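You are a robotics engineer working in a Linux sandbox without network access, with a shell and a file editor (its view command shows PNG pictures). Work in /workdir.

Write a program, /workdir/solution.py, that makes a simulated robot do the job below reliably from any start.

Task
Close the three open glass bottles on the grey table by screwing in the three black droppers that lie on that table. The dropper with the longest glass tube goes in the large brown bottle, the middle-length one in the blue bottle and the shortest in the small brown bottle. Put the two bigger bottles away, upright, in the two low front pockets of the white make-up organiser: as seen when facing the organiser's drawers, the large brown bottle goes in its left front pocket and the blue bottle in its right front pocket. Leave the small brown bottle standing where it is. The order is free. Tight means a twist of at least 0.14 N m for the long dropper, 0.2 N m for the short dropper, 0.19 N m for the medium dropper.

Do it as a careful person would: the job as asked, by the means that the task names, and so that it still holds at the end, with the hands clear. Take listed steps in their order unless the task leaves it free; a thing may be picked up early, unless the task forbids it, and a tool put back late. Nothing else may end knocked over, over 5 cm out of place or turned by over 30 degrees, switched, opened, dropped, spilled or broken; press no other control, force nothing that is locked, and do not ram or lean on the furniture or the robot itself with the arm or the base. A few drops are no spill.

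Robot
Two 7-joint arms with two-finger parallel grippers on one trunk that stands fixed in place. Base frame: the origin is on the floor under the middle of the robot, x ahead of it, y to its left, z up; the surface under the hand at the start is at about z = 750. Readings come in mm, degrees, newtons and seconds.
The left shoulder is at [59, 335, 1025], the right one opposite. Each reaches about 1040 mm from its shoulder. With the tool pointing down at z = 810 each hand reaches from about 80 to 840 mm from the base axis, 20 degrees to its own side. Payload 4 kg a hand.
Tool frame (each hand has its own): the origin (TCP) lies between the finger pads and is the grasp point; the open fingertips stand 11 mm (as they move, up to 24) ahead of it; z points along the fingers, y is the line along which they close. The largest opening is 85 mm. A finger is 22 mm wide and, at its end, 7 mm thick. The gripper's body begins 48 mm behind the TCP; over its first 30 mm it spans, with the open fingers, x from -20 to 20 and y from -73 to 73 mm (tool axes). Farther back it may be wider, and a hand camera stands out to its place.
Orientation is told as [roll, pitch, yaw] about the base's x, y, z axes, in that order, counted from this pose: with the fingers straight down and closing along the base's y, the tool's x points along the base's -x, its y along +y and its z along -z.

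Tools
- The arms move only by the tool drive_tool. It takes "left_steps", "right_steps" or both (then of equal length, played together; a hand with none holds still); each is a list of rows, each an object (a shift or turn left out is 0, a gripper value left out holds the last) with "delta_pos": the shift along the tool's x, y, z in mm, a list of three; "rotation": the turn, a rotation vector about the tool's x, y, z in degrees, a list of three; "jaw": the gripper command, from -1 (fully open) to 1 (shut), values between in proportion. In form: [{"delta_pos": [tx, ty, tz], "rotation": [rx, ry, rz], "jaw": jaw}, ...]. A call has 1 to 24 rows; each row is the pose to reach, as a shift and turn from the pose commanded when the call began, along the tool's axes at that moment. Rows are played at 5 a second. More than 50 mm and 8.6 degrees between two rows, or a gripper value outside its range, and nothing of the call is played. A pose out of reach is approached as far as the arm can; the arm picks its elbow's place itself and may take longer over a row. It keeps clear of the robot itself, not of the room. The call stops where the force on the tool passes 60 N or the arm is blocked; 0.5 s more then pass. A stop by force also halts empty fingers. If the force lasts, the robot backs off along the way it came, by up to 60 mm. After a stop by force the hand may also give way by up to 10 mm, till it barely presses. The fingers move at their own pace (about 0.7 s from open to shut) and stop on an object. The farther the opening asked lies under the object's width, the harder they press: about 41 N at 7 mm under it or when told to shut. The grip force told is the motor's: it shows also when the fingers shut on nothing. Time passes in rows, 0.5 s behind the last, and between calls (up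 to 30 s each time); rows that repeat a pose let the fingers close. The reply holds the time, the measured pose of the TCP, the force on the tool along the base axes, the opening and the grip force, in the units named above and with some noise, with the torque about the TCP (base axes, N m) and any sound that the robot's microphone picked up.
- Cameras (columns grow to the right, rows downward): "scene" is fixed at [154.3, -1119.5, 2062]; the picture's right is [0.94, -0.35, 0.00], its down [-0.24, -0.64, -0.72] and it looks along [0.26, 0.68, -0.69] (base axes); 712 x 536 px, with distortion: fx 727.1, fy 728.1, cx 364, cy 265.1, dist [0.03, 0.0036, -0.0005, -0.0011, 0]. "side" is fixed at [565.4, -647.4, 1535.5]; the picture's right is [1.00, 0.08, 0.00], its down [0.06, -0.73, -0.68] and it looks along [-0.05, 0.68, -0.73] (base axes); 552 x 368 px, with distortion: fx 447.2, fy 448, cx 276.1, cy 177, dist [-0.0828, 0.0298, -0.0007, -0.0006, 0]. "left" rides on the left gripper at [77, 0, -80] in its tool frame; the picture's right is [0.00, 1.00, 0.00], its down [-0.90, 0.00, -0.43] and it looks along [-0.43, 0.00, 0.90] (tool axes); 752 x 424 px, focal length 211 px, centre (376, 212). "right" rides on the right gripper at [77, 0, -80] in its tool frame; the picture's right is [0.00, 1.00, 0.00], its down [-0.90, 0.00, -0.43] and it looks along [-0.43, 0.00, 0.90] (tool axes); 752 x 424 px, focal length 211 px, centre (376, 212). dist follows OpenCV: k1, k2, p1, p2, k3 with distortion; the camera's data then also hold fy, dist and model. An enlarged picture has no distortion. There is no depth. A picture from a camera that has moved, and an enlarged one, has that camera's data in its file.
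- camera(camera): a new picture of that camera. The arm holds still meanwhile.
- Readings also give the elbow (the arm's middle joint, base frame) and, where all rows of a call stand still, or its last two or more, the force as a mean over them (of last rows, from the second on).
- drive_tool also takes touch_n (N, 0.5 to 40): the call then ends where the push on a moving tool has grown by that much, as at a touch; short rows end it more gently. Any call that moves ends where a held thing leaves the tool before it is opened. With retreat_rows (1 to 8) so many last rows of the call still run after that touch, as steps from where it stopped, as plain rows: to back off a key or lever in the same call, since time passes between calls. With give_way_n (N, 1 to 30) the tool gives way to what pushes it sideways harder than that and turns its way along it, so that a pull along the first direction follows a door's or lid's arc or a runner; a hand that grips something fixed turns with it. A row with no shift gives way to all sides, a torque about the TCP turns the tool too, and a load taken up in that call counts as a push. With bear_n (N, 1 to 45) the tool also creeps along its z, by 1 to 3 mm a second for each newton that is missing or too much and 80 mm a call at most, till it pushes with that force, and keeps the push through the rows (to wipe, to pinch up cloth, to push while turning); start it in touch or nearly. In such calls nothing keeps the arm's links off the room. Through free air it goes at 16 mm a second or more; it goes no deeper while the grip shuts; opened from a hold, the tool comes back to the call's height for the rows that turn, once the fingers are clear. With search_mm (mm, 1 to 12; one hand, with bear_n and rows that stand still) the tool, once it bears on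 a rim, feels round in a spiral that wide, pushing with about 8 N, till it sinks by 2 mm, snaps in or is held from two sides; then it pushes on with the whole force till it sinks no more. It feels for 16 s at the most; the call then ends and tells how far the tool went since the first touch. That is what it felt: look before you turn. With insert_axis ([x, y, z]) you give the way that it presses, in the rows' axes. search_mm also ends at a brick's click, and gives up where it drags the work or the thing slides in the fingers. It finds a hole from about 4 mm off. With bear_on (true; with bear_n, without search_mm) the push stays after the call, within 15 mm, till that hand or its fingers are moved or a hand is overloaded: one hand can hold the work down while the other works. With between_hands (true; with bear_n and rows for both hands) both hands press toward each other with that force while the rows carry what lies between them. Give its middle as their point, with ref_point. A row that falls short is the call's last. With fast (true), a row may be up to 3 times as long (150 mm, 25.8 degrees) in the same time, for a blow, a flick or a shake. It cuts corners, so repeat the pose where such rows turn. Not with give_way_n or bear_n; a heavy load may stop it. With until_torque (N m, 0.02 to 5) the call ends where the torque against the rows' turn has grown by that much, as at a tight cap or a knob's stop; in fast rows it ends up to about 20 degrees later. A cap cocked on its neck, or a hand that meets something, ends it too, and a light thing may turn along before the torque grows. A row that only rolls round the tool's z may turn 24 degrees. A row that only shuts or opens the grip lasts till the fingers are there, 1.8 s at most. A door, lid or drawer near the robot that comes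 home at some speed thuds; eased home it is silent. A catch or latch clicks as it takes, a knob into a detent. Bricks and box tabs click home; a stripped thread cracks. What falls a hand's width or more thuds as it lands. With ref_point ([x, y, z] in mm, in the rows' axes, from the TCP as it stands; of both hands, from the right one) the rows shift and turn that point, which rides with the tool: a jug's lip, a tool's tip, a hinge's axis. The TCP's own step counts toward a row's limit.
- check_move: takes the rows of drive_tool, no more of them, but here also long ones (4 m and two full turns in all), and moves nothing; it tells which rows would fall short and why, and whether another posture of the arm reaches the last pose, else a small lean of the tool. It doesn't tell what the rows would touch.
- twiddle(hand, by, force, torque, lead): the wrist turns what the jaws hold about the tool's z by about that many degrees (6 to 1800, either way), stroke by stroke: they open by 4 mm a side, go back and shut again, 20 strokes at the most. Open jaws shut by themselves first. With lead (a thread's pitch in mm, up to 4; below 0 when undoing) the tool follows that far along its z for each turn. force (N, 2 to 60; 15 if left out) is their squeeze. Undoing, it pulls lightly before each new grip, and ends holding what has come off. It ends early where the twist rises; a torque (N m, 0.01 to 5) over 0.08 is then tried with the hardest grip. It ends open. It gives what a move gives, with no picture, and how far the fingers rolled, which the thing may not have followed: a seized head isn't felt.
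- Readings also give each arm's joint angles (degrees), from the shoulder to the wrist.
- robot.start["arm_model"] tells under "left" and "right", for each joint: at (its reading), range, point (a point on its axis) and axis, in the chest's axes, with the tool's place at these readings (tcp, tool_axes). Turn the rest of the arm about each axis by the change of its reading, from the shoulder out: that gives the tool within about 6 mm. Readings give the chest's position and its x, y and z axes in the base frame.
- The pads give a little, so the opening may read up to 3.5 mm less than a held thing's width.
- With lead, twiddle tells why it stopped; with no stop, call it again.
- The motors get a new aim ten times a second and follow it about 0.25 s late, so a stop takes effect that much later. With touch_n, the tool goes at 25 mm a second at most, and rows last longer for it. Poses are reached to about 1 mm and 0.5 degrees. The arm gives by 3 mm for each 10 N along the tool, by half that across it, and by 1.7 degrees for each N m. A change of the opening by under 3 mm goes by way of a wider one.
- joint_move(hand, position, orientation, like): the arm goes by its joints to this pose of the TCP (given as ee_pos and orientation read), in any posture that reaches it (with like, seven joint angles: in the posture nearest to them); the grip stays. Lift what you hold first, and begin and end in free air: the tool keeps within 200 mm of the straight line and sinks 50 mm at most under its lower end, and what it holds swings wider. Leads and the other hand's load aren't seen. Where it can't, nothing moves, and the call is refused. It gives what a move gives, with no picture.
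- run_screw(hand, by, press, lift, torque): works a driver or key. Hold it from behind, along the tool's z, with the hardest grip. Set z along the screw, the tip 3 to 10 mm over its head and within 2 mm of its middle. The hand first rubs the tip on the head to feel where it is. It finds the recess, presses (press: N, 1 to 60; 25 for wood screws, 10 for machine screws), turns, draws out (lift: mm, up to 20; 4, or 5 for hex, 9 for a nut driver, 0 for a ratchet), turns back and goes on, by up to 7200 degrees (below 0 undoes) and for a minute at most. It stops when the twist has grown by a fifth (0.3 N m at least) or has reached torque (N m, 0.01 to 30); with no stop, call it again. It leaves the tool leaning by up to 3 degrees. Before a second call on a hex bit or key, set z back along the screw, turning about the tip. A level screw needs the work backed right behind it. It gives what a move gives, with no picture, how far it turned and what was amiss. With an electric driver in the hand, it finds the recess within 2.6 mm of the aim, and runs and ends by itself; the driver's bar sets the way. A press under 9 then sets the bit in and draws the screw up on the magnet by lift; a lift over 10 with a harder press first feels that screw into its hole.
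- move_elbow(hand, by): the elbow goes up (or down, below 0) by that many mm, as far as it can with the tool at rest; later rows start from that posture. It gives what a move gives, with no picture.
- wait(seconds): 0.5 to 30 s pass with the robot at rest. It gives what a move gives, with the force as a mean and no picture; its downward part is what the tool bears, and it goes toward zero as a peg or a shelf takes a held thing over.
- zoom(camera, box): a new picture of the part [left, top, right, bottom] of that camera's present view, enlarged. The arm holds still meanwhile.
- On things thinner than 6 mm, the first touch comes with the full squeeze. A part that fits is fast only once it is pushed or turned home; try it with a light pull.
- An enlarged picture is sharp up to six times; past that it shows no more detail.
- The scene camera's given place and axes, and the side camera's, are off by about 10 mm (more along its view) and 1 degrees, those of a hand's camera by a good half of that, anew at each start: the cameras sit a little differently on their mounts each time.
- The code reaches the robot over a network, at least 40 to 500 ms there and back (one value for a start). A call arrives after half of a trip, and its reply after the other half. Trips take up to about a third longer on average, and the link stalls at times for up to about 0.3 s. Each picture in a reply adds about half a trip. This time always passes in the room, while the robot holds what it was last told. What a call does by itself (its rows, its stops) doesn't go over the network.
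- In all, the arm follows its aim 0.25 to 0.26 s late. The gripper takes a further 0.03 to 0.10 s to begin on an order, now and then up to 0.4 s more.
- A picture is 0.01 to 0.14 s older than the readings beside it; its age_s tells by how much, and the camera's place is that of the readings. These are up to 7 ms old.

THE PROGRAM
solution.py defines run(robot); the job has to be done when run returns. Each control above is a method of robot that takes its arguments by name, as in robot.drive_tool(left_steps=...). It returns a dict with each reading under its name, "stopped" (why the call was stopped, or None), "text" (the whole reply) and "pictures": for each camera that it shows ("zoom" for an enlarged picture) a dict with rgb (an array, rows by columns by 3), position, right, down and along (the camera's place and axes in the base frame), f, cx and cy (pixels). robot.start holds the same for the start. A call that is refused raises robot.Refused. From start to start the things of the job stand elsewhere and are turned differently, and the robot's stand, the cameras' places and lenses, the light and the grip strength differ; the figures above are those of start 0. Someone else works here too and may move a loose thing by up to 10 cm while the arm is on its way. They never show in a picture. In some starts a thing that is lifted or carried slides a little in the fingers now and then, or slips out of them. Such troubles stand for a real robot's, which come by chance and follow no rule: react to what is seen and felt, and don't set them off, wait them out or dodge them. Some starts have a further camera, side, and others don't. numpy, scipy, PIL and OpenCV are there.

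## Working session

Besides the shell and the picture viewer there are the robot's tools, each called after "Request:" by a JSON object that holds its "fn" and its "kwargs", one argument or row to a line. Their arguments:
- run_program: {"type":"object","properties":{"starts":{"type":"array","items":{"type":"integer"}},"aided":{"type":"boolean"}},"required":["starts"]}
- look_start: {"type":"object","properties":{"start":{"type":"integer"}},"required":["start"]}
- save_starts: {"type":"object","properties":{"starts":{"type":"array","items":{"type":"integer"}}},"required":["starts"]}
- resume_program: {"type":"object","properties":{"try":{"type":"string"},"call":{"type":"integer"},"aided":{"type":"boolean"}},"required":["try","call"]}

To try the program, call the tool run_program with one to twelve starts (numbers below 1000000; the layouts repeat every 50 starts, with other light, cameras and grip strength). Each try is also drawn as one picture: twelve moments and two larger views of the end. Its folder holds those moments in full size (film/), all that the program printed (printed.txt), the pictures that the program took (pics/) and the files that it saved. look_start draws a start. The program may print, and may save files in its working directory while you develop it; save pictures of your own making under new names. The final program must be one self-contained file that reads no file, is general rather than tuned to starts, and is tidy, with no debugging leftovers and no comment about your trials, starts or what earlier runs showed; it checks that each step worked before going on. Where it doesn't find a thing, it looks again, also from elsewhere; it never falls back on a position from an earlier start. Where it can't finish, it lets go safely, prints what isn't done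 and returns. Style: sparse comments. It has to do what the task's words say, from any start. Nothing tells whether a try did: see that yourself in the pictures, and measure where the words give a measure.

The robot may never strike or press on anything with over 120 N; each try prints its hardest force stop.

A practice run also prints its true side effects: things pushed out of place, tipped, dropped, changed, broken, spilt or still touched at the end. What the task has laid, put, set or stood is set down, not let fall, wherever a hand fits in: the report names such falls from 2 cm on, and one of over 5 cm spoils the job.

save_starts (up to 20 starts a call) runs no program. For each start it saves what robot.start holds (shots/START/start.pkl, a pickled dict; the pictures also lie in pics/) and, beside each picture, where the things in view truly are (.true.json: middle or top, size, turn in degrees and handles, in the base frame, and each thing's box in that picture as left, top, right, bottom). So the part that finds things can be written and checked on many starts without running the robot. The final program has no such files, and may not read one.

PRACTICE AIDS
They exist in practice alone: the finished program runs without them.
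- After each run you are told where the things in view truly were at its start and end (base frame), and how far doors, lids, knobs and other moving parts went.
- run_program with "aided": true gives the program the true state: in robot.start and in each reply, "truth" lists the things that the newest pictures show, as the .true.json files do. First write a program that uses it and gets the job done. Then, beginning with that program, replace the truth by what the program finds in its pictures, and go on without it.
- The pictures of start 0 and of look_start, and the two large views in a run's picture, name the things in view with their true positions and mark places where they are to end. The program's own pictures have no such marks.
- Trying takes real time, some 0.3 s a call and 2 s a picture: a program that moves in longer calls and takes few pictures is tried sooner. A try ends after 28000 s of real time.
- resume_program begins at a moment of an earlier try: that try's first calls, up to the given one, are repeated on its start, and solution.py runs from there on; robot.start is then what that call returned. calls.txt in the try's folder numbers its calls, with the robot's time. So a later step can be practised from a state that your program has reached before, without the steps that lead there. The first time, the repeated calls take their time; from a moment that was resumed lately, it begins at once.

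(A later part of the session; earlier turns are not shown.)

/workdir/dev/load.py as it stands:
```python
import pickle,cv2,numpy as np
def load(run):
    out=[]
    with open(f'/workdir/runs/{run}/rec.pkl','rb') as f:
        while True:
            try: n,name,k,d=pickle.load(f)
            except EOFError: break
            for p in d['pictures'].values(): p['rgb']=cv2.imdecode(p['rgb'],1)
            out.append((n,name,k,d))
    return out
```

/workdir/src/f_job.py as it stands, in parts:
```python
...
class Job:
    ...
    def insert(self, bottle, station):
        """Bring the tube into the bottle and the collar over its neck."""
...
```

```bash
cd /workdir; cat src/d_look.py src/e_plan.py
```

```text
# ---------------------------------------------------------------- looking

# Ways to look, as (direction toward the hand's own side, lean, distance, camera up).
OVERVIEWS = [((660, 0), (-15, 50, 370, True)), ((520, 0), (0, 0, 340, False)), ((680, 220), (-35, 50, 330, True)),
             ((520, 260), (0, 0, 340, False)), ((700, -160), (-10, 40, 340, True)), ((720, 420), (0, 35, 340, True))]
CALIBRATION = [(0, -10, 300, False), (0, 30, 175, False), (170, 0, 250, False), (0, 45, 240, True), (-70, 45, 175, True),
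               (90, 0, 230, False), (-40, 35, 210, True), (0, 10, 220, False)]


class Eyes:
    """Finds the things of the job with the hand cameras."""

    def __init__(self, mover, bottles):
        self.mover, self.room, self.bottles = mover, mover.room, bottles
        self.droppers = [b.dropper for b in bottles]
        self.mounts = {h: np.zeros(6) for h in HANDS}
        self.doubt = 3.0

    def view(self, hand, picture):
        mover = self.mover
        return View(picture, self.mounts[hand], hand, mover.tool(hand), mover.opening(hand), mover.body(OTHER[hand]))

    def wide(self, hand):
        self.mover.call("wait", seconds=0.5)
        return self.view(hand, self.mover.call("camera", camera=hand)["pictures"][hand])

    def close(self, hand, points, margin):
        """An enlarged picture of the points, or None where they are out of view."""
        lens, mount = self.mover.robot.start["pictures"][hand], self.mounts[hand]
        p = carry(inverse(self.mover.tool(hand) @ CAMERA @ pose(mount[:3], turn(mount[3:]))), np.atleast_2d(points))
        if p[:, 2].min() < 30:
            return None
        size = np.array(lens["rgb"].shape[1::-1])
        pixels = (lens["cx"], lens["cy"]) + lens["f"] * p[:, :2] / p[:, 2:]
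        middle = (pixels.min(0) + pixels.max(0)) / 2
        if (middle < 15).any() or (middle > size - 15).any():
            return None
        half = size * min(max(((np.ptp(pixels, axis=0) / 2 + margin * lens["f"] / p[:, 2].min()) / size).max(), 1 / 12), 0.45)
        middle = np.clip(middle, half, size - half)
        box = [int(round(v)) for v in (*(middle - half), *(middle + half))]
        return self.view(hand, self.mover.call("zoom", camera=hand, box=box)["pictures"]["zoom"])

    def look_at(self, hand, target, way):
        """Bring a hand's camera to look at a point; False where the arm can't get there."""
        direction, lean, distance, camera_up = way
        axes = slant(SIDE[hand] * direction, lean, camera_up)
        goal = tool_at(target, axes, carry(CAMERA, (0, -0.15 * distance, distance)))
        return self.mover.reach(hand, goal)

    def heads(self, wide, near=None):
        """The dropper heads that lie in a wide view; with near, only those within 130 mm of it."""
        found = []
        for middle, _ in dark_patches(wide, self.room.table):
            if near is None or norm(middle - near) < 130:
                found += self.heads_at(wide.hand, middle, 32)
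        return [h for k, h in enumerate(found) if all(norm(h[:3, 3] - g[:3, 3]) > 12 for g in found[:k])]

    def heads_at(self, hand, point, margin):
        view = self.close(hand, point, margin)
        return [] if view is None else find_heads(view, self.room.table, self.doubt)

    def tube_view(self, hand, head):
        return self.close(hand, carry(head, [(0, 0, -5), (0, 0, 112)]), 12)

    def spot_dropper(self, hand, dropper):
        """Look for a dropper where it was last seen; True if it lies there or close by."""
        self.mover.call("wait", seconds=0.5)
        for head in self.heads_at(hand, carry(dropper.place, (0, 0, -16)), 34):
            if norm(head[:3, 3] - dropper.place[:3, 3]) < 30:
                dropper.place = head
                return True
        return False

    def cover(self, view, bottle):
        """Where the other bottles may hide a bottle in a view."""
        balls = [b.balls() for b in self.bottles if b is not bottle and b.place is not None]
        return view.paint_balls(np.vstack(balls)) if balls else None

    def spot_bottle(self, hand, bottle, guess=None):
        """Look for a bottle where it was last seen, or at a guess; True if it stands there or close by."""
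        guess = bottle.place if guess is None else guess
        view = self.close(hand, carry(guess, [(0, 0, 0), (0, 0, bottle.height + 25 * bottle.capped)]), bottle.radius + 8)
        if view is None:
            return False
        if bottle.capped:
            place, score = fit_cap(view, bottle, guess)
            found = score > 0.45
        else:
            hidden, shifts = self.cover(view, bottle), level_grid(14, 2.0)
            scores = contrast(view, guess, glass(bottle), bottle.colour, shifts, hidden)
            place, score = fit_bottle([view], bottle, shifted(guess, shifts[scores.argmax()]), hidden)
            found = score > (0.33 if bottle.colour == "brown" else 0.2)
        log('  spot', bottle.name, hand, place[:3, 3], score * 100, truth=bottle)
        if found:
            bottle.place = place
        return found

    def spot_organiser(self, wide):
        score, guess = find_knobs(wide, self.room.table)
        view = self.close(wide.hand, carry(guess, WIRES.reshape(-1, 3)), 25) if score > 0.3 else None
        if view is not None:
            score, guess = find_knobs(view, self.room.table)
            if score > 0.45:
                place, score = fit_organiser(view, guess)
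                if score > 0.55:
                    self.room.organiser = place
                    return True
        return False

    def overviews(self):
        """Wide views of the table from one place after another."""
        for (x, y), way in OVERVIEWS:
            for hand in sorted(HANDS, key=lambda h: (self.mover.held[h] is not None, self.mover.resting(h))):
                if self.mover.held[hand] is None and self.mover.rest(OTHER[hand]) and self.look_at(
                        hand, (x, SIDE[hand] * y, self.room.table + 30), way):
                    yield self.wide(hand)
                    if not y:
                        break

    def search(self, bottles, heads, organiser):
        """Look over the table till these bottles, so many dropper heads and the organiser are seen.

        Gives the heads, each with the length of its tube.
        """
        bottles, found = list(bottles), []
        for wide in self.overviews():
            organiser = organiser and not self.spot_organiser(wide)
            for bottle in bottles[:]:
                guesses = find_bottles(wide, bottle, self.room.table, self.cover(wide, bottle))
                if any(self.spot_bottle(wide.hand, bottle, guess) for _, guess in guesses[:3]):
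                    bottles.remove(bottle)
            for head in self.heads(wide) if len(found) < heads else []:
                if all(norm((head - other)[:2, 3]) > 30 for other, _ in found):
                    view = self.tube_view(wide.hand, head) if self.doubt < 1 else None
                    found.append((head, view and tube_length([view], head)))
            if not bottles and not organiser and len(found) >= heads:
                break
        for bottle in bottles:
            bottle.place = None
        return found

    def calibrate(self, heads):
        """Look at the heads from many sides to correct the cameras; gives the heads with views of their tubes."""
        sightings, tubes = [{} for _ in heads], [[] for _ in heads]
        for hand in sorted(HANDS, key=self.mover.resting):
            self.mover.rest(OTHER[hand])
            own = sorted(heads, key=lambda h: -SIDE[hand] * h[1, 3])[:2]
            target, count = np.mean([carry(h, (0, 0, -16)) for h in own], 0), 0
            for way in CALIBRATION:
                if count < 5 and self.look_at(hand, target, way):
                    self.mover.call("wait", seconds=0.5)
                    seen = False
                    for head, sighting, tube in zip(heads, sightings, tubes):
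                        middle = carry(head, (0, 0, -16))
                        view = self.close(hand, middle, 38) if norm(middle - target) < 200 else None
                        for place in find_heads(view, self.room.table, self.doubt) if view else []:
                            if norm((place[:3, 3] - head[:3, 3])[:2]) < 35:
                                sighting[view], seen = place, True
                                if sum(v.hand == hand for v in sighting) < 3:
                                    tube.append(self.tube_view(hand, place))
                    count += seen
        kept = [k for k, sighting in enumerate(sightings) if len(sighting) > 1]
        sightings = [sightings[k] for k in kept]
        if any(sum(v.hand == h for s in sightings for v in s) < 4 for h in HANDS):
            raise Trouble("too few good views of the droppers to correct the cameras")
        for _ in range(2):
            self.room.table, heads, match = calibrate([v for s in sightings for v in s], sightings, self.room.table)
            if min(match.values()) > 0.4:
                break
            sightings = [{v: p for v, p in s.items() if match[v] > 0.4} or s for s in sightings]
        self.doubt = 0.3
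        return [(head, [v for v in tubes[k] if v]) for head, k in zip(heads, kept)]

    def survey(self):
        heads = [head for head, _ in self.search(self.bottles, 3, True)]
        if not heads or self.room.organiser is None:
            raise Trouble("the droppers or the organiser are not to be seen")
        for dropper, head in zip(self.droppers, heads):
            dropper.place = head
        measured = [(head, tube_length(views, head) if views else None) for head, views in self.calibrate(heads)]
        log('tubes', np.array([m[1] for m in measured], float))
        self.name_droppers(measured, self.droppers)
        self.search(self.bottles, 0, True)

    def review(self):
        """Find anew all that is still on the table."""
        loose = [b.dropper for b in self.bottles if not b.capped]
        measured = self.search([b for b in self.bottles if not b.stowed], len(loose), False)
        for dropper in loose[:]:
            same = [k for k, (head, _) in enumerate(measured)
                    if dropper.place is not None and np.abs(head - dropper.place)[:3, 3].max() < 5]
            if same:
                dropper.place = measured.pop(same[0])[0]
                loose.remove(dropper)
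        self.name_droppers(measured, loose)

    @staticmethod
    def name_droppers(measured, droppers):
        """Give each dropper the head whose tube has its length."""
        measured = measured + [(None, None)] * (len(droppers) - len(measured))
        best = min(itertools.permutations(measured, len(droppers)),
                   key=lambda order: sum(abs(length - d.tube) ** 1.5 for (_, length), d in zip(order, droppers) if length))
        for dropper, (head, _) in zip(droppers, best):
            dropper.place = head


# ---------------------------------------------------------------- planning the grasps

PICK_LEAN = 45.0
PICK_POINT = np.array([-3.9, 0.0, 26.1])  # where the middle of the collar's rim lies in the tool when picked
SLANTING = (PICK_LEAN, False, PICK_POINT)
FROM_TOP = [(0.0, False, (-8, 0, 14.5)), (0.0, True, (8, 0, 14.5))]
TURN_POINT = np.array([-7.0, 0.0, 26.5])  # the same while screwing
HOLD_POINT = np.array([0.0, 0.0, 10.0])  # where a held bottle's axis crosses the pads
LOOSE = 31.0  # opening that just clears a collar
WIDE = 42.0  # opening with which a collar is approached
HOVER = 15.0  # from a tube's tip to the mouth while it is measured
ABOVE = 55.0  # so much higher, the tube is out of the holder's view
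SAG = 32.0  # how far a carried bottle can slide before its bulb leaves the fingers
FOREARM = np.array([(0, 0, -z, 48) for z in (250, 280, 310)], float)


class Station:
    """How one hand holds a standing bottle while the other turns its dropper."""

    def __init__(self, worker, hold, lean, first, stroke):
        self.worker, self.holder = worker, OTHER[worker]
        self.hold, self.lean, self.first, self.stroke = hold, lean, first, stroke
        self.second = first - min(stroke, 50.0)
        self.ease = self.holding = self.held = self.working = None


def approach(T, back=65.0):
    """The way by which a slanting hand comes to a standing thing."""
    return between(shifted(T, 15 * UP - back * heading(bearing(T[:3, 2]))), T, step=17)


def from_above(path, room):
    """The path, begun from a height at which the hand is clear of any bottle."""
    rise = max(room.table + 165 - path[0][2, 3], 25)
    return between(shifted(path[0], (rise + 1) * UP), path[0], 30)[:-1] + path


def retreat(T):
    """The shift that draws a hand straight back."""
    return -70 * T[:3, 2]


def hold_path(foot, hold):
    direction, lean, height = hold
    return approach(tool_at(foot + height * UP, slant(direction, lean, True), HOLD_POINT))


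def pick_path(head, grasp):
    lean, flipped, point = grasp
    T = tool_at(head[:3, 3], slant(bearing(head[:3, 2]), lean, flipped), point)
    return [shifted(T, rise * UP) for rise in (80, 55, 30, 8, 0)]


def turn_pose(rim, direction, lean, point=TURN_POINT):
    return tool_at(rim, slant(direction, lean, True), point)


def upright(grip, rim, direction):
    """The pose in which a held dropper hangs straight down from this point."""
    axes = slant(direction, PICK_LEAN, True)
    axes = turn(np.degrees(np.cross(axes @ grip[:3, 2], -UP))) @ axes
    return tool_at(rim, axes, grip[:3, 3])


def swept(path, balls):
    return np.vstack([moved_balls(T, balls) for T in path])


def plan_pick(mover, hand, head, apart, other=None, grasp=SLANTING):
    """The postures for picking up, or laying down, a dropper at this place; None where there is no room."""
    path = from_above(pick_path(head, grasp), mover.room)
    balls = swept(path, hand_balls(WIDE))
    if mover.room.gap(balls, apart, table=False) < 4 or (other is not None and ball_gap(balls, other) < 8):
        return None
    plan = mover.plan(hand, path, other)
    return plan and plan[1]


def stations(mover, bottle, foot, worker):
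    """Ways to close a bottle standing at foot, the roomiest first, judged by the hands alone."""
    room, holder, apart = mover.room, OTHER[worker], [bottle, bottle.dropper]
    rim = foot + (bottle.height - SKIRT) * UP
    working, holding = (np.vstack([hand_balls(width)[16:], FOREARM]) for width in (LOOSE, 2 * bottle.radius))
    directions = np.sort(np.arange(-30, 101, 10) * -SIDE[worker])
    rises = np.linspace(0, SKIRT + bottle.dropper.tube + HOVER + 5, 5)
    strokes = {}
    for lean in (45.0, 33.0):
        ways = [[turn_pose(rim, d, lean)] + [turn_pose(rim + rise * UP, d, PICK_LEAN, PICK_POINT) for rise in rises]
                for d in directions]
        balls = [swept(way, working) for way in ways]
        near = [norm(carry(way[0], FOREARM[-1, :3]) - mover.arms[worker].points[1]) < 715 for way in ways]
        strokes[lean] = balls, np.array([room.gap(b, apart) if ok else -1.0 for b, ok in zip(balls, near)])
    grips = {(65.0, 21.0), (70.0, 27.0)} if bottle.shoulder < 40 else {
        (lean, height) for lean in (70.0, 78.0) for height in (bottle.shoulder - 12, 0.5 * bottle.shoulder + 14)}
    found = []
    for direction, grip in itertools.product(np.arange(-10, 91, 10) * -SIDE[holder], sorted(grips)):
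        hold = (direction, *grip)
        path, coming = hold_path(foot, hold), hand_balls(2 * bottle.radius + 14)
        own = room.gap(swept(path, coming), [bottle], table=False)
        if own < 4 or room.gap(swept(path, coming[16:]), [bottle]) < 2:
            continue
        held = moved_balls(path[-1], holding)
        for lean, (balls, free) in strokes.items():
            gaps = np.minimum(free, [ball_gap(b, held) if f > 0 else -1 for b, f in zip(balls, free)])
            for count in (7, 6, 5, 4):
                for k in range(len(directions) - count + 1):
                    gap = min(gaps[k:k + count].min(), own)
                    if gap >= 4:
                        span = directions[k:k + count]
                        ease = (min(gap, 20) + 3 * count + lean / 10
                                - abs(abs(direction) - 45) / 15 - abs(abs(span.mean()) - 45) / 15)
                        found.append((ease, Station(worker, hold, lean, span.max(), 10.0 * (count - 1))))
    return sorted(found, key=lambda f: -f[0])


def plan_station(mover, bottle, foot, worker):
    """The best station that both arms can take, or None."""
    rim, tube = foot + (bottle.height - SKIRT) * UP, bottle.dropper.tube
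    holds, failed = {}, set()
    for ease, station in stations(mover, bottle, foot, worker):
        work = (station.lean, station.first, station.stroke)
        if work in failed:
            continue
        if station.hold not in holds:
            holds[station.hold] = mover.plan(station.holder, from_above(hold_path(foot, station.hold), mover.room))
        holding = holds[station.hold]
        if holding is None:
            continue
        high = rim + (SKIRT + tube + HOVER) * UP
        path = [turn_pose(high + rise * UP, station.second, PICK_LEAN) for rise in (ABOVE, ABOVE / 2)]
        path += [turn_pose(high, d, PICK_LEAN) for d in np.linspace(station.second, station.first, 4)]
        path += [turn_pose(at, station.first, PICK_LEAN) for at in np.linspace(high, rim, 4)[1:]]
        path += [turn_pose(rim, station.first - a, station.lean) for a in np.arange(0, station.stroke + 1, 10)]
        station.held = mover.body(station.holder, holding[1][-1], 2 * bottle.radius)
        working = mover.plan(worker, path, station.held)
        if working is not None:
            station.ease = ease - 2 * (working[0] + holding[0])
            station.holding, station.working = holding[1], working[1]
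            return station
        failed.add(work)
    return None


def carry_ways(mover, bottle, hand, goal):
    """Ways to carry a bottle by its collar to a place, the roomiest first, as (grasp, corners, last pose)."""
    room, rise = mover.room, (bottle.height - SKIRT) * UP
    directions = np.arange(-48, 91, 6) * -SIDE[hand]

    def grasps(foot, opening, way):
        poses = [turn_pose(foot + rise, d, lean) for d in directions for lean in (45.0, 30.0)]
        poses = [T for T in poses if norm(carry(T, FOREARM[-1, :3]) - mover.arms[hand].points[1]) < 720]
        return [(room.gap(swept(way(T), np.vstack([hand_balls(opening), FOREARM])), [bottle]), T) for T in poses]

    found = []
    ends = grasps(goal, LOOSE, lambda T: between(shifted(T, retreat(T)), T, 15))
    for (gap_a, A), (gap_b, B) in itertools.product(grasps(bottle.place[:3, 3], WIDE, approach), ends):
        if min(gap_a, gap_b) > 2 and abs(A[2, 2] - B[2, 2]) < 0.01:
            swing = abs(wrap(bearing(A[:3, 2]) - bearing(B[:3, 2])))
            ease = min(gap_a, 20) + min(gap_b, 20) - swing / 15 - abs(bearing(B[:3, 2])) / 30 - 10 * abs(A[2, 2])
            found.append((ease, A, B))
    for _, A, B in sorted(found, key=lambda f: -f[0])[:25]:
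        load = np.vstack([hand_balls(2 * COLLAR_RADIUS), FOREARM,
                          moved_balls(inverse(A), np.vstack([bottle.balls(), bottle.balls() - (0, 0, SAG, 0)]))])
        for corners in carry_corners(room, A, B, goal):
            if room.gap(swept(through(corners), load), [bottle], table=False) > 3:
                yield A, corners, B
                break


def carry_corners(room, A, B, goal):
    """Corners of ways from above one grasp to above another, the lowest way first."""
    inward = room.organiser[:3, 0]
    depth = (goal - room.organiser[:3, 3]) @ inward
    low, high, over = (SAG + 6) * UP, (SAG + 150) * UP, (SAG + 78) * UP
    before = shifted(B, -(depth + 48) * inward)
    last = [shifted(B, low)] if depth < 0 else [shifted(before, low), shifted(before, over), shifted(B, over)]
    yield [shifted(A, low)] + last
    for back in (50, 100):
        yield [shifted(A, low), shifted(A, low - back * inward), shifted(last[0], -back * inward)] + last
    yield [shifted(A, low), shifted(A, high), shifted(B, high), last[-1]]


def through(corners):
    return corners[:1] + [T for a, b in zip(corners, corners[1:]) for T in between(a, b, 25)]


def plan_carry(mover, bottle, goal):
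    """The hand, its first posture and its way for carrying a bottle to a place, or None."""
    for hand in sorted(HANDS, key=lambda h: -SIDE[h] * (goal[1] + bottle.place[1, 3])):
        for grasp, corners, end in carry_ways(mover, bottle, hand, goal):
            path = from_above(approach(grasp), mover.room) + through(corners + [end, shifted(end, retreat(end))])
            plan = mover.plan(hand, path, mover.body(OTHER[hand]))
            if plan is not None:
                return hand, plan[1][0], grasp, corners, end
    return None


def free_spots(room, near, radius, apart):
    """Points of the table before the robot with so much room round them, the nearest first."""
    spots = [np.array([x, y, room.table]) for x in range(500, 721, 20) for y in range(-240, 241, 20)]
    spots = [p for p in spots if room.gap(np.array([(*p + z * UP, radius) for z in (10, 60)]), apart, table=False) > 0]
    return sorted(spots, key=lambda p: norm(p - near))
```

```bash
cd /workdir; ls runs | tail -15; for s in 6 15 13; do echo "== $s"; cut -c1-230 runs/022_start$s/log.txt | grep -v "^.*spot" | head -60; done
```

```text
020_start6
020_start7
020_start8
020_start9
021_start6
022_start10
022_start11
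022_start12
022_start13
022_start14
022_start15
022_start16
022_start17
022_start6
022_start8
== 6
77 139s tubes [57.  90.  36.5]
84 150s survey left=[-1.3 -1.5  1.4 -0.4  0.2 -0.1] right=[-0.  -0.6  6.9 -0.7 -0.1  0.4] 749.8 [811.8 -78.9 749.8]
84 150s step large brown bottle
86 169s station worker=right holder=left hold=[-50.  78.  70.] lean=45.0 first=90.0 stroke=60.0 second=40.0 ease=36.4
121 225s dropper [520.7 210.2 760.3   0.    4.9] |T121 [546.0, 210.0, 758.0] y-90.0 t85
136 248s grip [-6.5  0.  24.9] [-0.639, 0.011, 0.769] 2.8 4.2 |T136 [730.0, 103.0, 940.0] y-172.0 t1 err [-0.9 -0.3 -1.6]
138 256s tube in [-0.3  0.2  3.3]
139 259s collar [  0.4   0.3 -11. ]
182 332s stroke 451.3 |T182 [731.0, 102.0, 823.0] y107.0 t0
221 378s twist [21.1 12.7 16.8 19.  22.3 23.  24.2] |T221 [730.0, 102.0, 823.0] y100.0 t0
226 385s step large brown bottle
249 429s   leg 21.2 None
250 431s   leg 0.1 None
250 431s TROUBLE the large brown bottle has slipped out of the left hand
313 596s step large brown bottle
314 606s TROUBLE the large brown bottle or its dropper is not to be seen
373 759s step large brown bottle
374 769s TROUBLE the large brown bottle or its dropper is not to be seen
431 924s step large brown bottle
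432 934s TROUBLE the large brown bottle or its dropper is not to be seen
490 1087s step large brown bottle
491 1097s TROUBLE the large brown bottle or its dropper is not to be seen
549 1251s step blue bottle
550 1262s station worker=right holder=left hold=[-40.  78.  40.] lean=45.0 first=100.0 stroke=60.0 second=50.0 ease=36.6
577 1306s dropper [ 519.3 -130.   760.9   -0.     0.3] |T577 [530.0, -130.0, 760.0] y-90.0 t90
593 1333s grip [-6.  -0.2 24.3] [-0.717, 0.001, 0.697] 2.8 -2.1 |T593 [691.0, -164.0, 894.0] y179.0 t1 err [-2.   0.1  0.4]
596 1340s tube in [-0.4 -2.   3.3]
599 1343s collar [ 0.5  0.8 -1.6]
601 1346s collar [ 0.7 -0.4 -2.4]
607 1353s collar [-1.6 -0.  -1.6]
611 1358s collar [ 0.2  1.9 -1.6]
618 1366s collar [ 0.8 -1.6 -2.3]
625 1373s collar [-1.9  2.  -1.7]
632 1382s collar [ -0.4  -0.4 -10.6]
670 1452s stroke 446.2 |T670 [690.0, -163.0, 807.0] y101.0 t0
704 1491s twist [25.1 27.9 28.8 26.2 33. ] |T704 [689.0, -163.0, 807.0] y94.0 t0
709 1499s step blue bottle
726 1533s   leg 21.2 None
727 1535s   leg 21.2 None
728 1537s   leg 21.2 None
729 1540s   leg 21.2 None
731 1547s down 0.7 True 21.2
735 1551s step small brown bottle
737 1558s station worker=left holder=right hold=[80. 65. 21.] lean=45.0 first=-40.0 stroke=60.0 second=-90.0 ease=34.5
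770 1611s dropper [ 584.6   65.9  761.5 -105.6   -0. ] |T770 [584.0, 65.0, 761.0] y165.0 t90
784 1636s grip [-4.6  0.4 25. ] [-0.707, 0.007, 0.707] 2.4 2.9 |T784 [711.0, -52.0, 858.0] y-11.0 t0 err [ 2.1  1.  -2.3]
786 1640s tube in [ 0.7 -1.   3.3]
792 1648s collar [ 0.  -0.9 -6.3]
837 1727s stroke 438.0 |T837 [710.0, -54.0, 796.0] y-86.0 t0
866 1761s twist [23.7 26.1 27.3 27.6 30.8] |T866 [712.0, -54.0, 796.0] y-94.0 t0
871 1769s step large brown bottle
874 1782s TROUBLE the large brown bottle or its dropper is not to be seen
929 1934s step large brown bottle
930 1945s TROUBLE the large brown bottle or its dropper is not to be seen
985 2098s step large brown bottle
986 2109s TROUBLE the large brown bottle or its dropper is not to be seen
1039 2262s step large brown bottle
1040 2272s TROUBLE the large brown bottle or its dropper is not to be seen
1101 2432s step large brown bottle
1102 2442s TROUBLE the large brown bottle or its dropper is not to be seen
== 15
79 139s tubes [56.5 88.5 36.5]
86 149s survey left=[-2.7 -8.1 -6.2  0.4 -0.4  0.3] right=[-1.4  0.3  3.8 -0.  -0.4  0.5] 750.2 [811.6 -38.9 750.2]
86 149s step large brown bottle
88 168s station worker=right holder=left hold=[-50.  78.  70.] lean=45.0 first=90.0 stroke=60.0 second=40.0 ease=37.3
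119 220s dropper [520.  209.8 760.6   0.2   5.2] |T119 [546.0, 210.0, 758.0] y-90.0 t85
125 232s TROUBLE the long dropper has slipped in the right hand
227 441s step large brown bottle
228 452s TROUBLE the large brown bottle or its dropper is not to be seen
317 618s step large brown bottle
318 629s TROUBLE the large brown bottle or its dropper is not to be seen
405 790s step large brown bottle
406 801s TROUBLE the large brown bottle or its dropper is not to be seen
489 959s step large brown bottle
490 970s TROUBLE the large brown bottle or its dropper is not to be seen
579 1132s step large brown bottle
580 1143s TROUBLE the large brown bottle or its dropper is not to be seen
664 1304s step blue bottle
665 1315s station worker=right holder=left hold=[-40.  78.  40.] lean=45.0 first=100.0 stroke=60.0 second=50.0 ease=36.1
697 1364s dropper [ 518.8 -130.   761.1    0.1    0.4] |T697 [530.0, -130.0, 760.0] y-90.0 t90
712 1390s grip [-3.7  0.3 27.5] [-0.712, -0.016, 0.702] 1.4 -16.9 |T712 [659.0, -114.0, 891.0] y-176.0 t1 err [ 1.1  0.1 -1.2]
717 1399s tube in [0.9 0.6 4.4]
719 1402s collar [ 0.  -0.2 -8. ]
759 1474s stroke 446.5 |T759 [659.0, -114.0, 807.0] y103.0 t0
768 1485s twist [29.7] |T768 [659.0, -114.0, 807.0] y102.0 t0
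773 1492s step blue bottle
792 1529s   leg 21.0 None
793 1532s   leg 21.0 None
794 1534s   leg 21.0 None
795 1536s   leg 21.0 None
797 1544s down 0.9 True 21.0
801 1549s step small brown bottle
803 1556s station worker=left holder=right hold=[80. 70. 27.] lean=45.0 first=-0.0 stroke=30.0 second=-30.0 ease=13.5
810 1567s TROUBLE the small brown bottle is not where it was
897 1736s step small brown bottle
898 1747s station worker=left holder=right hold=[80. 70. 27.] lean=45.0 first=-0.0 stroke=30.0 second=-30.0 ease=13.5
921 1788s dropper [ 584.    65.   761.7 -105.2   -0. ] |T921 [584.0, 65.0, 761.0] y165.0 t90
926 1800s refused left [-13.3  49.  -47.5  85.8 -60.7  13.3  27.4] [-12.7  46.8 -66.1  93.1 -95.9 -37.3 122.7] it found no way there; nothing moved
927 1802s refused left [-11.7  46.7 -50.4  88.4 -53.9  -1.9  39.7] [-12.7  46.8 -66.1  93.1 -95.9 -37.3 122.7] it found no way there; nothing moved
927 1802s TROUBLE the left arm refused a move: it found no way there; nothing moved
1025 2013s step small brown bottle
1026 2024s station worker=right holder=left hold=[-20.  70.  27.] lean=45.0 first=90.0 stroke=30.0 second=60.0 ease=15.0
1040 2047s dropper [558.2  24.9 762.3 -34.   -3.6] |T1040 [558.0, 25.0, 762.0] y-119.0 t94
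1071 2096s grip [-4.9  0.  25.3] [-0.687, 0.003, 0.727] 0.9 1.1 |T1071 [712.0, 5.0, 859.0] y135.0 t0 err [ 0.6 -0.3 -2.6]
1073 2101s tube in [-0.8  0.3  4. ]
1077 2105s collar [0.774, -0.017, 0.702]
1084 2112s collar [0.118, -0.856, 0.378]
1091 2120s collar [-0.7  0.9  1.1]
1098 2127s collar [-1.  -0.6  1.3]
1105 2134s collar [ 2.6 -0.9  0.3]
1110 2139s collar [-2.   0.7  1.4]
1117 2147s collar [ 1.2 -0.4 -6.2]
1197 2259s stroke 450.0 |T1197 [713.0, 6.0, 797.0] y52.0 t0
1262 2334s twist [19.4 21.1 21.9 22.9 21.5 16.4 15.7 13.5 16.2 23.6 23.1 24.6 25.4 28.1 29.5] |T1262 [711.0, 5.0, 796.0] y40.0 t0
1267 2342s step large brown bottle
1267 2342s refused left [  7.7  55.8 -35.1 118.6 -19.1 -65.4  32.6] [-35.7  29.9 -47.5 113.2  -7.7   2.5  90.3] it found no way there; nothing moved
1271 2358s TROUBLE the large brown bottle or its dropper is not to be seen
1323 2442s step large brown bottle
1324 2448s TROUBLE there is no room to pick up the long dropper
1410 2614s step large brown bottle
1411 2625s TROUBLE the large brown bottle or its dropper is not to be seen
== 13
91 150s tubes [56.5 90.  36.5]
98 164s survey left=[-1.9  4.3  1.2 -0.1 -0.2  0.3] right=[ 2.7  4.2 10.3  0.4  0.1  0.3] 749.9 [ 765.  -158.1  749.9]
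98 164s step large brown bottle
100 183s station worker=right holder=left hold=[-50.  78.  70.] lean=45.0 first=90.0 stroke=60.0 second=40.0 ease=35.2
114 207s dropper [471.3 160.1 760.8   0.1   4.9] |T114 [496.0, 160.0, 758.0] y-90.0 t85
147 256s grip [-3.6 -0.1 26. ] [-0.658, 0.018, 0.753] 2.6 -4.1 |T147 [664.0, 22.0, 941.0] y-178.0 t1 err [-0.2  0.2 -0.4]
150 264s tube in [-1.2  0.5  4.2]
156 270s collar [ 1.   0.4 -0.3]
163 277s collar [-1.4 -0.   0.3]
170 284s collar [-0.1 -1.2  0.2]
176 291s collar [-0.7  1.3 -8.4]
215 360s stroke 448.4 |T215 [663.0, 24.0, 823.0] y92.0 t0
224 371s twist [26.3] |T224 [663.0, 24.0, 823.0] y91.0 t0
229 378s step large brown bottle
247 424s   leg 20.7 None
248 426s   leg 20.7 None
249 428s   leg 20.7 None
250 431s   leg 20.7 None
252 439s down 0.0 True 20.7
256 443s step blue bottle
259 458s station worker=left holder=right hold=[50. 78. 40.] lean=45.0 first=-30.0 stroke=60.0 second=-80.0 ease=33.5
293 508s dropper [ 468.5 -180.   761.4   -0.     0.3] |T293 [479.0, -180.0, 760.0] y-90.0 t90
309 533s grip [-1.4  1.7 29. ] [-0.663, 0.072, 0.745] 1.5 -7.4 |T309 [621.0, -201.0, 890.0] y58.0 t0 err [3.7 2.  0.6]
311 536s tube in [ 0.2  0.4 50.4]
312 539s TROUBLE the medium dropper does not go into the bottle
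318 554s refused left [ 80.3  42.1  56.9  76.7 -36.5  37.6   8.2] [   6.8   30.2  -31.9  112.2  -67.1  -11.7 -102.4] it found no way there; nothing moved
319 558s refused left [ 65.2  42.1  45.   89.6 -67.9  29.6 -16.9] [   6.8   30.2  -31.9  112.2  -67.1  -11.7 -102.4] it found no way there; nothing moved
319 558s TROUBLE FATAL NoWay('the left arm refused a move: it found no way there; nothing moved')
Traceback (most recent call last):
  File "solution.py", line 1746, in work
    self.step(bottle)
    ~~~~~~~~~^^^^^^^^
  File "solution.py", line 1734, in step
    self.close(bottle)
    ~~~~~~~~~~^^^^^^^^
  File "solution.py", line 1536, in close
    self.insert(bottle, station)
    ~~~~~~~~~~~^^^^^^^^^^^^^^^^^
  File "solution.py", line 1610, in insert
    raise Trouble(f"the {dropper.name} does not go into the bottle")
<run_path>.Trouble: the medium dropper does not go into the bottle

During handling of the above exception, another exception occurred:

Traceback (most recent call last):
  File "solution.py", line 440, in stretch
    self.call("joint_move", hand=hand, position=goal[:3, 3].tolist(), orientation=angles.tolist(),
    ~~~~~~~~~^^^^^^^^^^^^^^^^^^^^^^^^^^^^^^^^^^^^^^^^^^^^^^^^^^^^^^^^^^^^^^^^^^^^^^^^^^^^^^^^^^^^^
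  File "solution.py", line 304, in call
    reply = getattr(self.robot, name)(**arguments)
  File "solution.py", line 1772, in f
    r=getattr(s._r,name)(**k); s.n+=1; s.put(name,k,r); return r
Refused: it found no way there; nothing moved
```

```bash
cd /workdir; cat dev/tr.py dev/show.py dev/env.py dev/sub.py dev/layouts.py dev/t22.py
```

```text
import sys; sys.path.insert(0,'/workdir/dev')
from load import *
np.set_printoptions(precision=1,suppress=True,linewidth=220)
run=sys.argv[1]; h=sys.argv[2]; a=int(sys.argv[3]); b=int(sys.argv[4])
for n,name,k,d in load(run):
    if a<=n<=b:
        e=''
        if h+'_ee_pos' in d:
            r=k.get(h+'_steps')
            e=f"{d['time']} {np.array(d[h+'_ee_pos'])} F{np.array(d[h+'_contact_force'])} T{d[h+'_ft_torque']} w{d[h+'_width']} g{d[h+'_gripper_force']} {len(r) if r else ''} {(d.get('stopped') or '')[:110]} {d.get('sound','')}"
        t=[f"{t['name']} {t['centre']} t{t['tilt']}" for t in d.get('truth',[]) or [] if len(sys.argv)>5 and sys.argv[5] in t['name'] and d['pictures']]
        print(n,name[:5],e,*t)
exec(open('/workdir/dev/env.py').read())
run=sys.argv[1]; a,b=int(sys.argv[2]),int(sys.argv[3]); cols=int(sys.argv[4]) if len(sys.argv)>4 else 5
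V,_,_=views_of(run); V=[v for v in V if a<=v.n<=b]
mont([bgr(v) for v in V],cols,'v/a.png',min(1,1500/752/cols)); print([v.n for v in V])
import sys,glob,time,os; sys.path.insert(0,'/workdir/dev'); sys.path.insert(0,'/workdir')
for _f in sorted(glob.glob('/workdir/src/[a-z]_*.py')): exec(compile(open(_f).read(),_f,'exec'))
from load import *; from mont import mont
np.set_printoptions(precision=2,suppress=True,linewidth=200)
def tool_of(st,h): return pose(st[h+'_ee_pos'],Rotation.from_euler('xyz',st[h+'_orientation'],degrees=True).as_matrix()@TOOL_DOWN)
def views_of(run,mounts=None,kinds=('camera','zoom')):
    mounts=mounts or {h:np.zeros(6) for h in HANDS}; st={}; V=[]; truth={}
    for n,name,k,d in load(run):
        st.update(d)
        for t in d.get('truth',[]) or []: truth[t['name']]=t
        if name in kinds:
            for c,p in d['pictures'].items():
                h=k.get('camera',c)
                if h not in HANDS: continue
                o=OTHER[h]
                v=View(p,mounts[h],h,tool_of(st,h),st[h+'_width'],moved_balls(tool_of(st,o),hand_balls(float(np.clip(st[o+'_width'],0,85))))); v.n=n; v.truth=dict(truth); v.state=dict(st); V.append(v)
    return V,mounts,truth
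def bgr(v,g=0.7,tag=True):
    im=np.ascontiguousarray((255*(v.rgb[:,:,::-1]/255.)**g).astype(np.uint8))
    if tag: cv2.putText(im,f'{v.n} {v.hand}',(5,28),0,1,(0,255,255),2)
    return im
def dots(im,uv,c=(0,255,0),s=1):
    for u in np.asarray(uv).reshape(-1,2):
        if abs(u).max()<1e4: cv2.circle(im,(int(round((u[0]+.5)*s-.5)),int(round((u[1]+.5)*s-.5))),0,c,-1)
def log(*a,**k): pass
def sub(p,*pairs):
    s=open('/workdir/'+p).read()
    for a,b in pairs:
        assert a in s,(p,a)
        s=s.replace(a,b)
    open('/workdir/'+p,'w').write(s)
import json
def truth_of(s):
    T={}
    for f in glob.glob(f'/workdir/shots/{s}/pics/*.true.json'):
        for t in json.load(open(f))['things']: T[t['name']]=t
    return T
class FakeRobot:
    class Refused(Exception): pass
    def __init__(s,n): s.start=pickle.load(open(f'/workdir/shots/{n}/start.pkl','rb'))
def org_from(T):
    for n,d in (('perfume bottle',(-51,-16.5)),('organiser right front pocket',(-46.5,134.5)),('organiser left front pocket',(-46.5,-134.5))):
        if n in T:
            c=T[n].get('centre',T[n].get('top')); return pose((c[0]+d[0],c[1]+d[1],750))
def dropper_from(t):
    L=t['size'][2]; tube=L-39.4; d=t['yaw']+90; dip=90-t['tilt']
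    P=lying([*t['centre'],d,dip]); P[:3,3]-=P[:3,2]*(tube-39.4)/2; P[2,3]=760.5
    return P
BN=('large dropper bottle','lavender bottle','slim dropper bottle'); DN=('long dropper','medium dropper','short dropper')
def scene(m,T):
    B=the_bottles()
    for b,n,d in zip(B,BN,DN): b.place=pose((*T[n]['centre'][:2],750)); b.dropper.place=dropper_from(T[d])
    m.room.organiser=org_from(T); m.room.things=B+[b.dropper for b in B]
    return B
exec(open('/workdir/dev/env.py').read())
import re
def mounts_of(run):
    l=[l for l in open(f'runs/{run}/log.txt') if 'survey' in l][0]
    return {h:np.array(re.search(h+r'=\[(.*?)\]',l).group(1).split(),float) for h in HANDS}
ims=[]
for run,n,i,p in (('020_start3',241,0,(722,151,750)),('020_start9',395,1,(672,-154,750))):
    V,_,_=views_of(run,mounts_of(run)); v=[v for v in V if v.n==n][0]; b=the_bottles()[i]; b.capped=True; b.place=pose(p)
    e=Eyes.__new__(Eyes); e.bottles=[b]; hid=e.cover(v,b)
    im=bgr(v); im[hid>0,2]=150; dots(im,outline(v,b.place,glass(b),3)[1]); ims.append(im); ims.append(cv2.cvtColor((v.map(b.colour)*255).astype(np.uint8),cv2.COLOR_GRAY2BGR))
    print(fit_bottle([v],b,b.place,hid))
mont(ims,2,'v/a.png',0.7)
```

```bash
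cd /workdir; python dev/tr.py 022_start15 right 116 130 "long dr"; python - <<'E'
import sys; sys.path.insert(0,'dev')
from load import *
for n,name,k,d in load('022_start15'):
    if 121<=n<=128: print(n,name,str(k)[:200],'\n   ',d['text'][:700].replace('\n',' | '))
E
cat runs/022_start15/printed.txt | tail -20; python dev/tr.py 022_start6 left 243 252 "large dr"
```

```text
116 drive 216.6 [498.8 211.7 784.8] F[-0.1  0.   0.8] T[0.01, 0.03, -0.01] w42.2 g0.1 1  
117 drive 217.6 [498.8 208.9 784.1] F[-0.3 -0.2 -0.9] T[0.03, -0.02, 0.01] w42.2 g0.1 1  
118 drive 218.6 [499.1 208.5 777.5] F[-0.4  0.1  0. ] T[-0.03, -0.04, 0.03] w42.2 g0.1 1  
119 drive 219.5 [498.8 209.4 776.8] F[ 0.6 -1.   0. ] T[-0.02, 0.0, -0.01] w42.2 g0.1 1  
120 drive 220.8 [498.8 209.4 776.6] F[-1.3  0.3 -0.8] T[-0.02, 0.01, -0.02] w21.0 g31.0 1  
121 drive 222.3 [499.2 208.2 810.5] F[-0.5  0.7  0.1] T[-0.01, 0.02, 0.01] w21.0 g31.2 4  
122 drive 223.8 [498.7 208.6 845.9] F[-0.5  0.5 -0.8] T[-0.03, 0.13, 0.01] w21.0 g31.0 4  
123 joint 227.2 [550.1 126.6 882.6] F[-1.   0.5  0.6] T[0.0, -0.02, 0.02] w15.0 g30.6   
124 joint 230.8 [ 668.3   64.  1124.2] F[ 0.5  0.9 -0.6] T[-0.02, 0.0, 0.01] w15.0 g30.5   
125 joint 232.1 [ 699.7   88.6 1044.5] F[-0.4 -0.4  0. ] T[-0.01, 0.0, -0.02] w15.0 g30.7   
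126 drive 233.2 [ 699.8   88.2 1044.5] F[-0.1 -0.4  0. ] T[0.01, 0.04, 0.02] w15.0 g31.0   
127 drive 234.7 [ 699.8   88.3 1044.4] F[-0.3 -0.1 -0.4] T[0.0, -0.01, -0.02] w15.0 g30.7   
128 drive 236.2 [ 699.7   88.3 1044.4] F[ 0.7  0.4 -0.3] T[0.01, 0.05, -0.01] w15.0 g30.8   
129 joint 237.7 [ 699.6   88.5 1044.3] F[ 0.3 -0.1  0.8] T[0.0, -0.01, 0.0] w15.0 g31.3   
130 joint 242.4 [ 699.7   88.3 1044.4] F[-1.1  0.   0.3] T[0.02, -0.01, 0.03] w15.0 g30.8   
121 drive_tool {'right_steps': [{'delta_pos': [-6.172027041347292, -0.015055320639675074, -6.202286315399988], 'rotation': [0.0, 0.0, 0.0]}, {'delta_pos': [-12.344054082694583, -0.030110641279321726, -12.40457263079 
    time: 222.3 | left_ee_pos: [705.2, 106.1, 822.1] | left_orientation: [-0.4, 77.9, 129.6] | left_contact_force: [0.2, 0.7, 0.3] | left_ft_torque: [0.0, -0.01, 0.02] | left_width: 40.9 | left_gripper_force: 31.0 | left_joint angles: [-22.6, 73.3, -32.7, 100.8, 60.6, -46.5, 8.3] | left_elbow: [429.1, 488.7, 1151.4] | right_ee_pos: [499.2, 208.2, 810.5] | right_orientation: [-0.1, -44.6, 0.3] | right_contact_force: [-0.5, 0.7, 0.1] | right_ft_torque: [-0.01, 0.02, 0.01] | right_width: 21.0 | right_gripper_force: 31.2 | right_joint angles: [59.3, 59.1, -15.7, 75.9, 75.8, 55.1, 62.2] | right_elbow: [251.0, -22.6, 1241.6] | right joints allow a turn about the tool's z of: [320.0, -110.0] | chest position: [0.1, 0.0, 1024.8] | chest axe
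122 drive_tool {'right_steps': [{'delta_pos': [-6.172027041347292, -0.015055320639675074, -6.202286315400016], 'rotation': [0.0, 0.0, 0.0]}, {'delta_pos': [-12.344054082694583, -0.030110641279321726, -12.40457263080 
    time: 223.8 | left_ee_pos: [705.2, 106.0, 822.2] | left_orientation: [-0.4, 77.6, 129.6] | left_contact_force: [0.8, -0.4, -0.4] | left_ft_torque: [0.1, 0.14, -0.01] | left_width: 40.9 | left_gripper_force: 30.7 | left_joint angles: [-22.5, 73.0, -32.6, 100.9, 60.4, -46.2, 8.2] | left_elbow: [429.9, 491.0, 1151.9] | right_ee_pos: [498.7, 208.6, 845.9] | right_orientation: [-0.1, -44.4, 0.4] | right_contact_force: [-0.5, 0.5, -0.8] | right_ft_torque: [-0.03, 0.13, 0.01] | right_width: 21.0 | right_gripper_force: 31.0 | right_joint angles: [58.7, 55.9, -17.1, 75.4, 73.3, 57.1, 66.3] | right_elbow: [246.3, -37.0, 1260.3] | right joints allow a turn about the tool's z of: [320.0, -110.0] | chest position: [0.1, 0.0, 1024.8] | chest 
123 joint_move {'hand': 'right', 'position': [550.0062538691063, 126.74414262100822, 882.9488623174229], 'orientation': [26.19102012650509, -4.731327080995488, -64.92965763506608], 'like': [27.55576849778587, 50.821 
    time: 227.2 | left_ee_pos: [705.2, 106.0, 822.1] | left_orientation: [-0.4, 77.9, 129.6] | left_contact_force: [0.1, -0.3, 0.5] | left_ft_torque: [0.0, -0.01, -0.02] | left_width: 40.9 | left_gripper_force: 30.7 | left_joint angles: [-22.6, 73.2, -32.7, 100.8, 60.6, -46.5, 8.3] | left_elbow: [428.3, 490.8, 1148.4] | right_ee_pos: [550.1, 126.6, 882.6] | right_orientation: [26.3, -5.0, -64.8] | right_contact_force: [-1.0, 0.5, 0.6] | right_ft_torque: [0.0, -0.02, 0.02] | right_width: 15.0 | right_gripper_force: 30.6 | right_joint angles: [28.7, 50.0, -40.2, 79.1, 62.8, 52.3, 26.5] | right_elbow: [347.1, -185.4, 1298.9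] | chest position: [0.1, 0.0, 1024.8] | chest axes: [[1.0, 0.0, 0.0], [0.0, 1.0, 0.0], [0.0, 0.0, 1.0]] | heard: 
124 joint_move {'hand': 'right', 'position': [668.0750575093729, 64.22361700999443, 1124.4576842110785], 'orientation': [0.00010624974511698858, 45.00063679308385, -139.99990117241836], 'like': [-0.4129632958340892, 
    time: 230.8 | left_ee_pos: [705.2, 106.0, 822.1] | left_orientation: [-0.4, 77.9, 129.6] | left_contact_force: [-0.2, -0.4, -0.3] | left_ft_torque: [0.0, 0.0, 0.02] | left_width: 40.9 | left_gripper_force: 30.3 | left_joint angles: [-22.6, 73.3, -32.7, 100.8, 60.6, -46.5, 8.3] | left_elbow: [428.3, 490.8, 1148.4] | right_ee_pos: [668.3, 64.0, 1124.2] | right_orientation: [0.0, 45.2, -139.9] | right_contact_force: [0.5, 0.9, -0.6] | right_ft_torque: [-0.02, 0.0, 0.01] | right_width: 15.0 | right_gripper_force: 30.5 | right_joint angles: [0.3, 39.5, -59.5, 70.3, 47.9, 44.1, -21.0] | right_elbow: [320.9, -337.5, 1352.5] | chest position: [0.1, 0.0, 1024.8] | chest axes: [[1.0, 0.0, 0.0], [0.0, 1.0, 0.0], [0.0, 0.0, 1.0]]
125 joint_move {'hand': 'right', 'position': [700.077872274666, 88.22625163906957, 1044.4601602221715], 'orientation': [0.00012233966860837286, 45.000156524462966, -139.9997708521397], 'like': [4.2944155087078, 47.6 
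    time: 232.1 | left_ee_pos: [705.2, 106.0, 822.1] | left_orientation: [-0.4, 77.9, 129.6] | left_contact_force: [-0.3, -0.6, -0.1] | left_ft_torque: [-0.01, -0.02, 0.0] | left_width: 40.9 | left_gripper_force: 30.6 | left_joint angles: [-22.6, 73.3, -32.7, 100.8, 60.6, -46.5, 8.2] | left_elbow: [428.3, 490.8, 1148.4] | right_ee_pos: [699.7, 88.6, 1044.5] | right_orientation: [0.0, 45.1, -140.3] | right_contact_force: [-0.4, -0.4, 0.0] | right_ft_torque: [-0.01, 0.0, -0.02] | right_width: 15.0 | right_gripper_force: 30.7 | right_joint angles: [5.4, 46.4, -52.9, 71.1, 55.0, 36.5, -26.8] | right_elbow: [360.9, -309.0, 1318.4] | chest position: [0.1, 0.0, 1024.8] | chest axes: [[1.0, 0.0, 0.0], [0.0, 1.0, 0.0], [0.0, 0.0, 1.0]]
126 drive_tool {'left_steps': [{'delta_pos': [0.0, 0.0, 0.0], 'rotation': [0.0, 0.0, 0.0], 'jaw': -0.3176470588235294}]} 
    time: 233.2 | left_ee_pos: [705.2, 106.1, 822.1] | left_orientation: [-0.3, 77.9, 129.7] | left_contact_force: [-0.1, -0.3, 0.1] | left_mean force: [-0.03, 0.05, -0.17] | left_ft_torque: [0.0, -0.04, 0.03] | left_width: 56.6 | left_gripper_force: 0.0 | left_joint angles: [-22.6, 73.3, -32.7, 100.8, 60.6, -46.5, 8.2] | left_elbow: [428.3, 490.8, 1148.4] | right_ee_pos: [699.8, 88.2, 1044.5] | right_orientation: [-0.1, 45.1, -139.9] | right_contact_force: [-0.1, -0.4, 0.0] | right_mean force: [-0.14, 0.27, -0.34] | right_ft_torque: [0.01, 0.04, 0.02] | right_width: 15.0 | right_gripper_force: 31.0 | right_joint angles: [5.0, 46.6, -53.4, 71.0, 54.8, 36.6, -26.0] | right_elbow: [359.6, -309.7, 1320.8] | left joints allow a turn abo
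127 drive_tool {'left_steps': [{'delta_pos': [0.20174446391081347, 0.0004609754023476853, -12.506182929206744], 'rotation': [0.0, 0.0, 0.0]}, {'delta_pos': [0.40348892782151324, 0.0009219508046953706, -25.0123658584 
    time: 234.7 | left_ee_pos: [673.8, 143.6, 832.9] | left_orientation: [-0.3, 77.9, 129.7] | left_contact_force: [0.9, -0.2, -0.2] | left_ft_torque: [-0.02, 0.02, 0.03] | left_width: 56.6 | left_gripper_force: 0.0 | left_joint angles: [-28.1, 70.8, -31.7, 107.1, 63.8, -48.8, 8.9] | left_elbow: [409.4, 518.3, 1165.3] | right_ee_pos: [699.8, 88.3, 1044.4] | right_orientation: [0.0, 45.1, -139.8] | right_contact_force: [-0.3, -0.1, -0.4] | right_ft_torque: [0.0, -0.01, -0.02] | right_width: 15.0 | right_gripper_force: 30.7 | right_joint angles: [5.0, 46.6, -53.4, 71.0, 54.8, 36.6, -25.9] | right_elbow: [359.6, -309.7, 1320.8] | left joints allow a turn about the tool's z of: [230.0, -360.0] | chest position: [0.1, 0.0, 1024.8] | ches
128 drive_tool {'left_steps': [{'delta_pos': [13.47496529450359, 0.004168106258589432, -2.881508004642029], 'rotation': [0.0, 0.0, 0.0]}, {'delta_pos': [26.949930589007295, 0.008336212517065178, -5.763016009284087], 
    time: 236.2 | left_ee_pos: [673.7, 145.2, 887.9] | left_orientation: [-0.2, 77.9, 129.8] | left_contact_force: [-0.3, 0.5, 0.7] | left_ft_torque: [-0.01, 0.01, -0.04] | left_width: 56.6 | left_gripper_force: 0.0 | left_joint angles: [-29.6, 63.5, -34.4, 109.6, 63.8, -45.8, 4.1] | left_elbow: [385.6, 521.2, 1214.1] | right_ee_pos: [699.7, 88.3, 1044.4] | right_orientation: [0.0, 45.1, -139.8] | right_contact_force: [0.7, 0.4, -0.3] | right_ft_torque: [0.01, 0.05, -0.01] | right_width: 15.0 | right_gripper_force: 30.8 | right_joint angles: [5.0, 46.6, -53.4, 71.0, 54.8, 36.6, -25.9] | right_elbow: [359.6, -309.7, 1320.8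] | left joints allow a turn about the tool's z of: [230.0, -350.0] | chest position: [0.1, 0.0, 1024.8] | chest 
125 232s TROUBLE the long dropper has slipped in the right hand
228 452s TROUBLE the large brown bottle or its dropper is not to be seen
318 629s TROUBLE the large brown bottle or its dropper is not to be seen
406 801s TROUBLE the large brown bottle or its dropper is not to be seen
490 970s TROUBLE the large brown bottle or its dropper is not to be seen
1758 3316s END [(False, False), (True, True), (True, False)]
243 drive 423.0 [716.8 105.8 871.8] F[-0.2 -0.1  0.2] T[0.0, 0.01, 0.01] w42.4 g0.0 1  
244 drive 423.9 [717.7 105.2 872.3] F[0.1 0.1 0.1] T[0.01, 0.07, 0.01] w42.4 g0.1 1  
245 drive 424.8 [716.8 104.7 870.4] F[0.1 0.7 1. ] T[0.01, -0.02, -0.02] w42.4 g0.0 1  
246 drive 425.7 [717.8 105.2 872. ] F[ 0.1 -0.9 -0.9] T[0.01, 0.0, -0.01] w42.4 g0.1 1  
247 drive 426.6 [716.  104.9 872.4] F[-0.7  0.8 -0.4] T[-0.01, 0.01, -0.02] w42.4 g0.1 1  
248 drive 427.9 [716.1 104.9 872.6] F[-0.2 -0.1  0.6] T[-0.06, 0.0, 0.04] w21.2 g28.8 1  
249 drive 429.4 [715.8 103.9 911. ] F[ 0.2 -0.9 -0.8] T[0.0, 0.06, 0.0] w21.2 g29.3 4  
250 drive 431.1 [750.9  60.5 917. ] F[-0.2  0.3  0.3] T[0.01, -0.01, 0.0] w0.1 g22.1 5  
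251 drive 432.4 [750.8  60.7 916.7] F[-0.4 -0.1  1. ] T[-0.01, 0.0, 0.03] w42.0 g0.2 1  
252 drive 434.0 [703.5  72.  929.2] F[ 0.1 -0.7 -0.4] T[-0.03, -0.04, 0.01] w42.0 g0.1 4  
```

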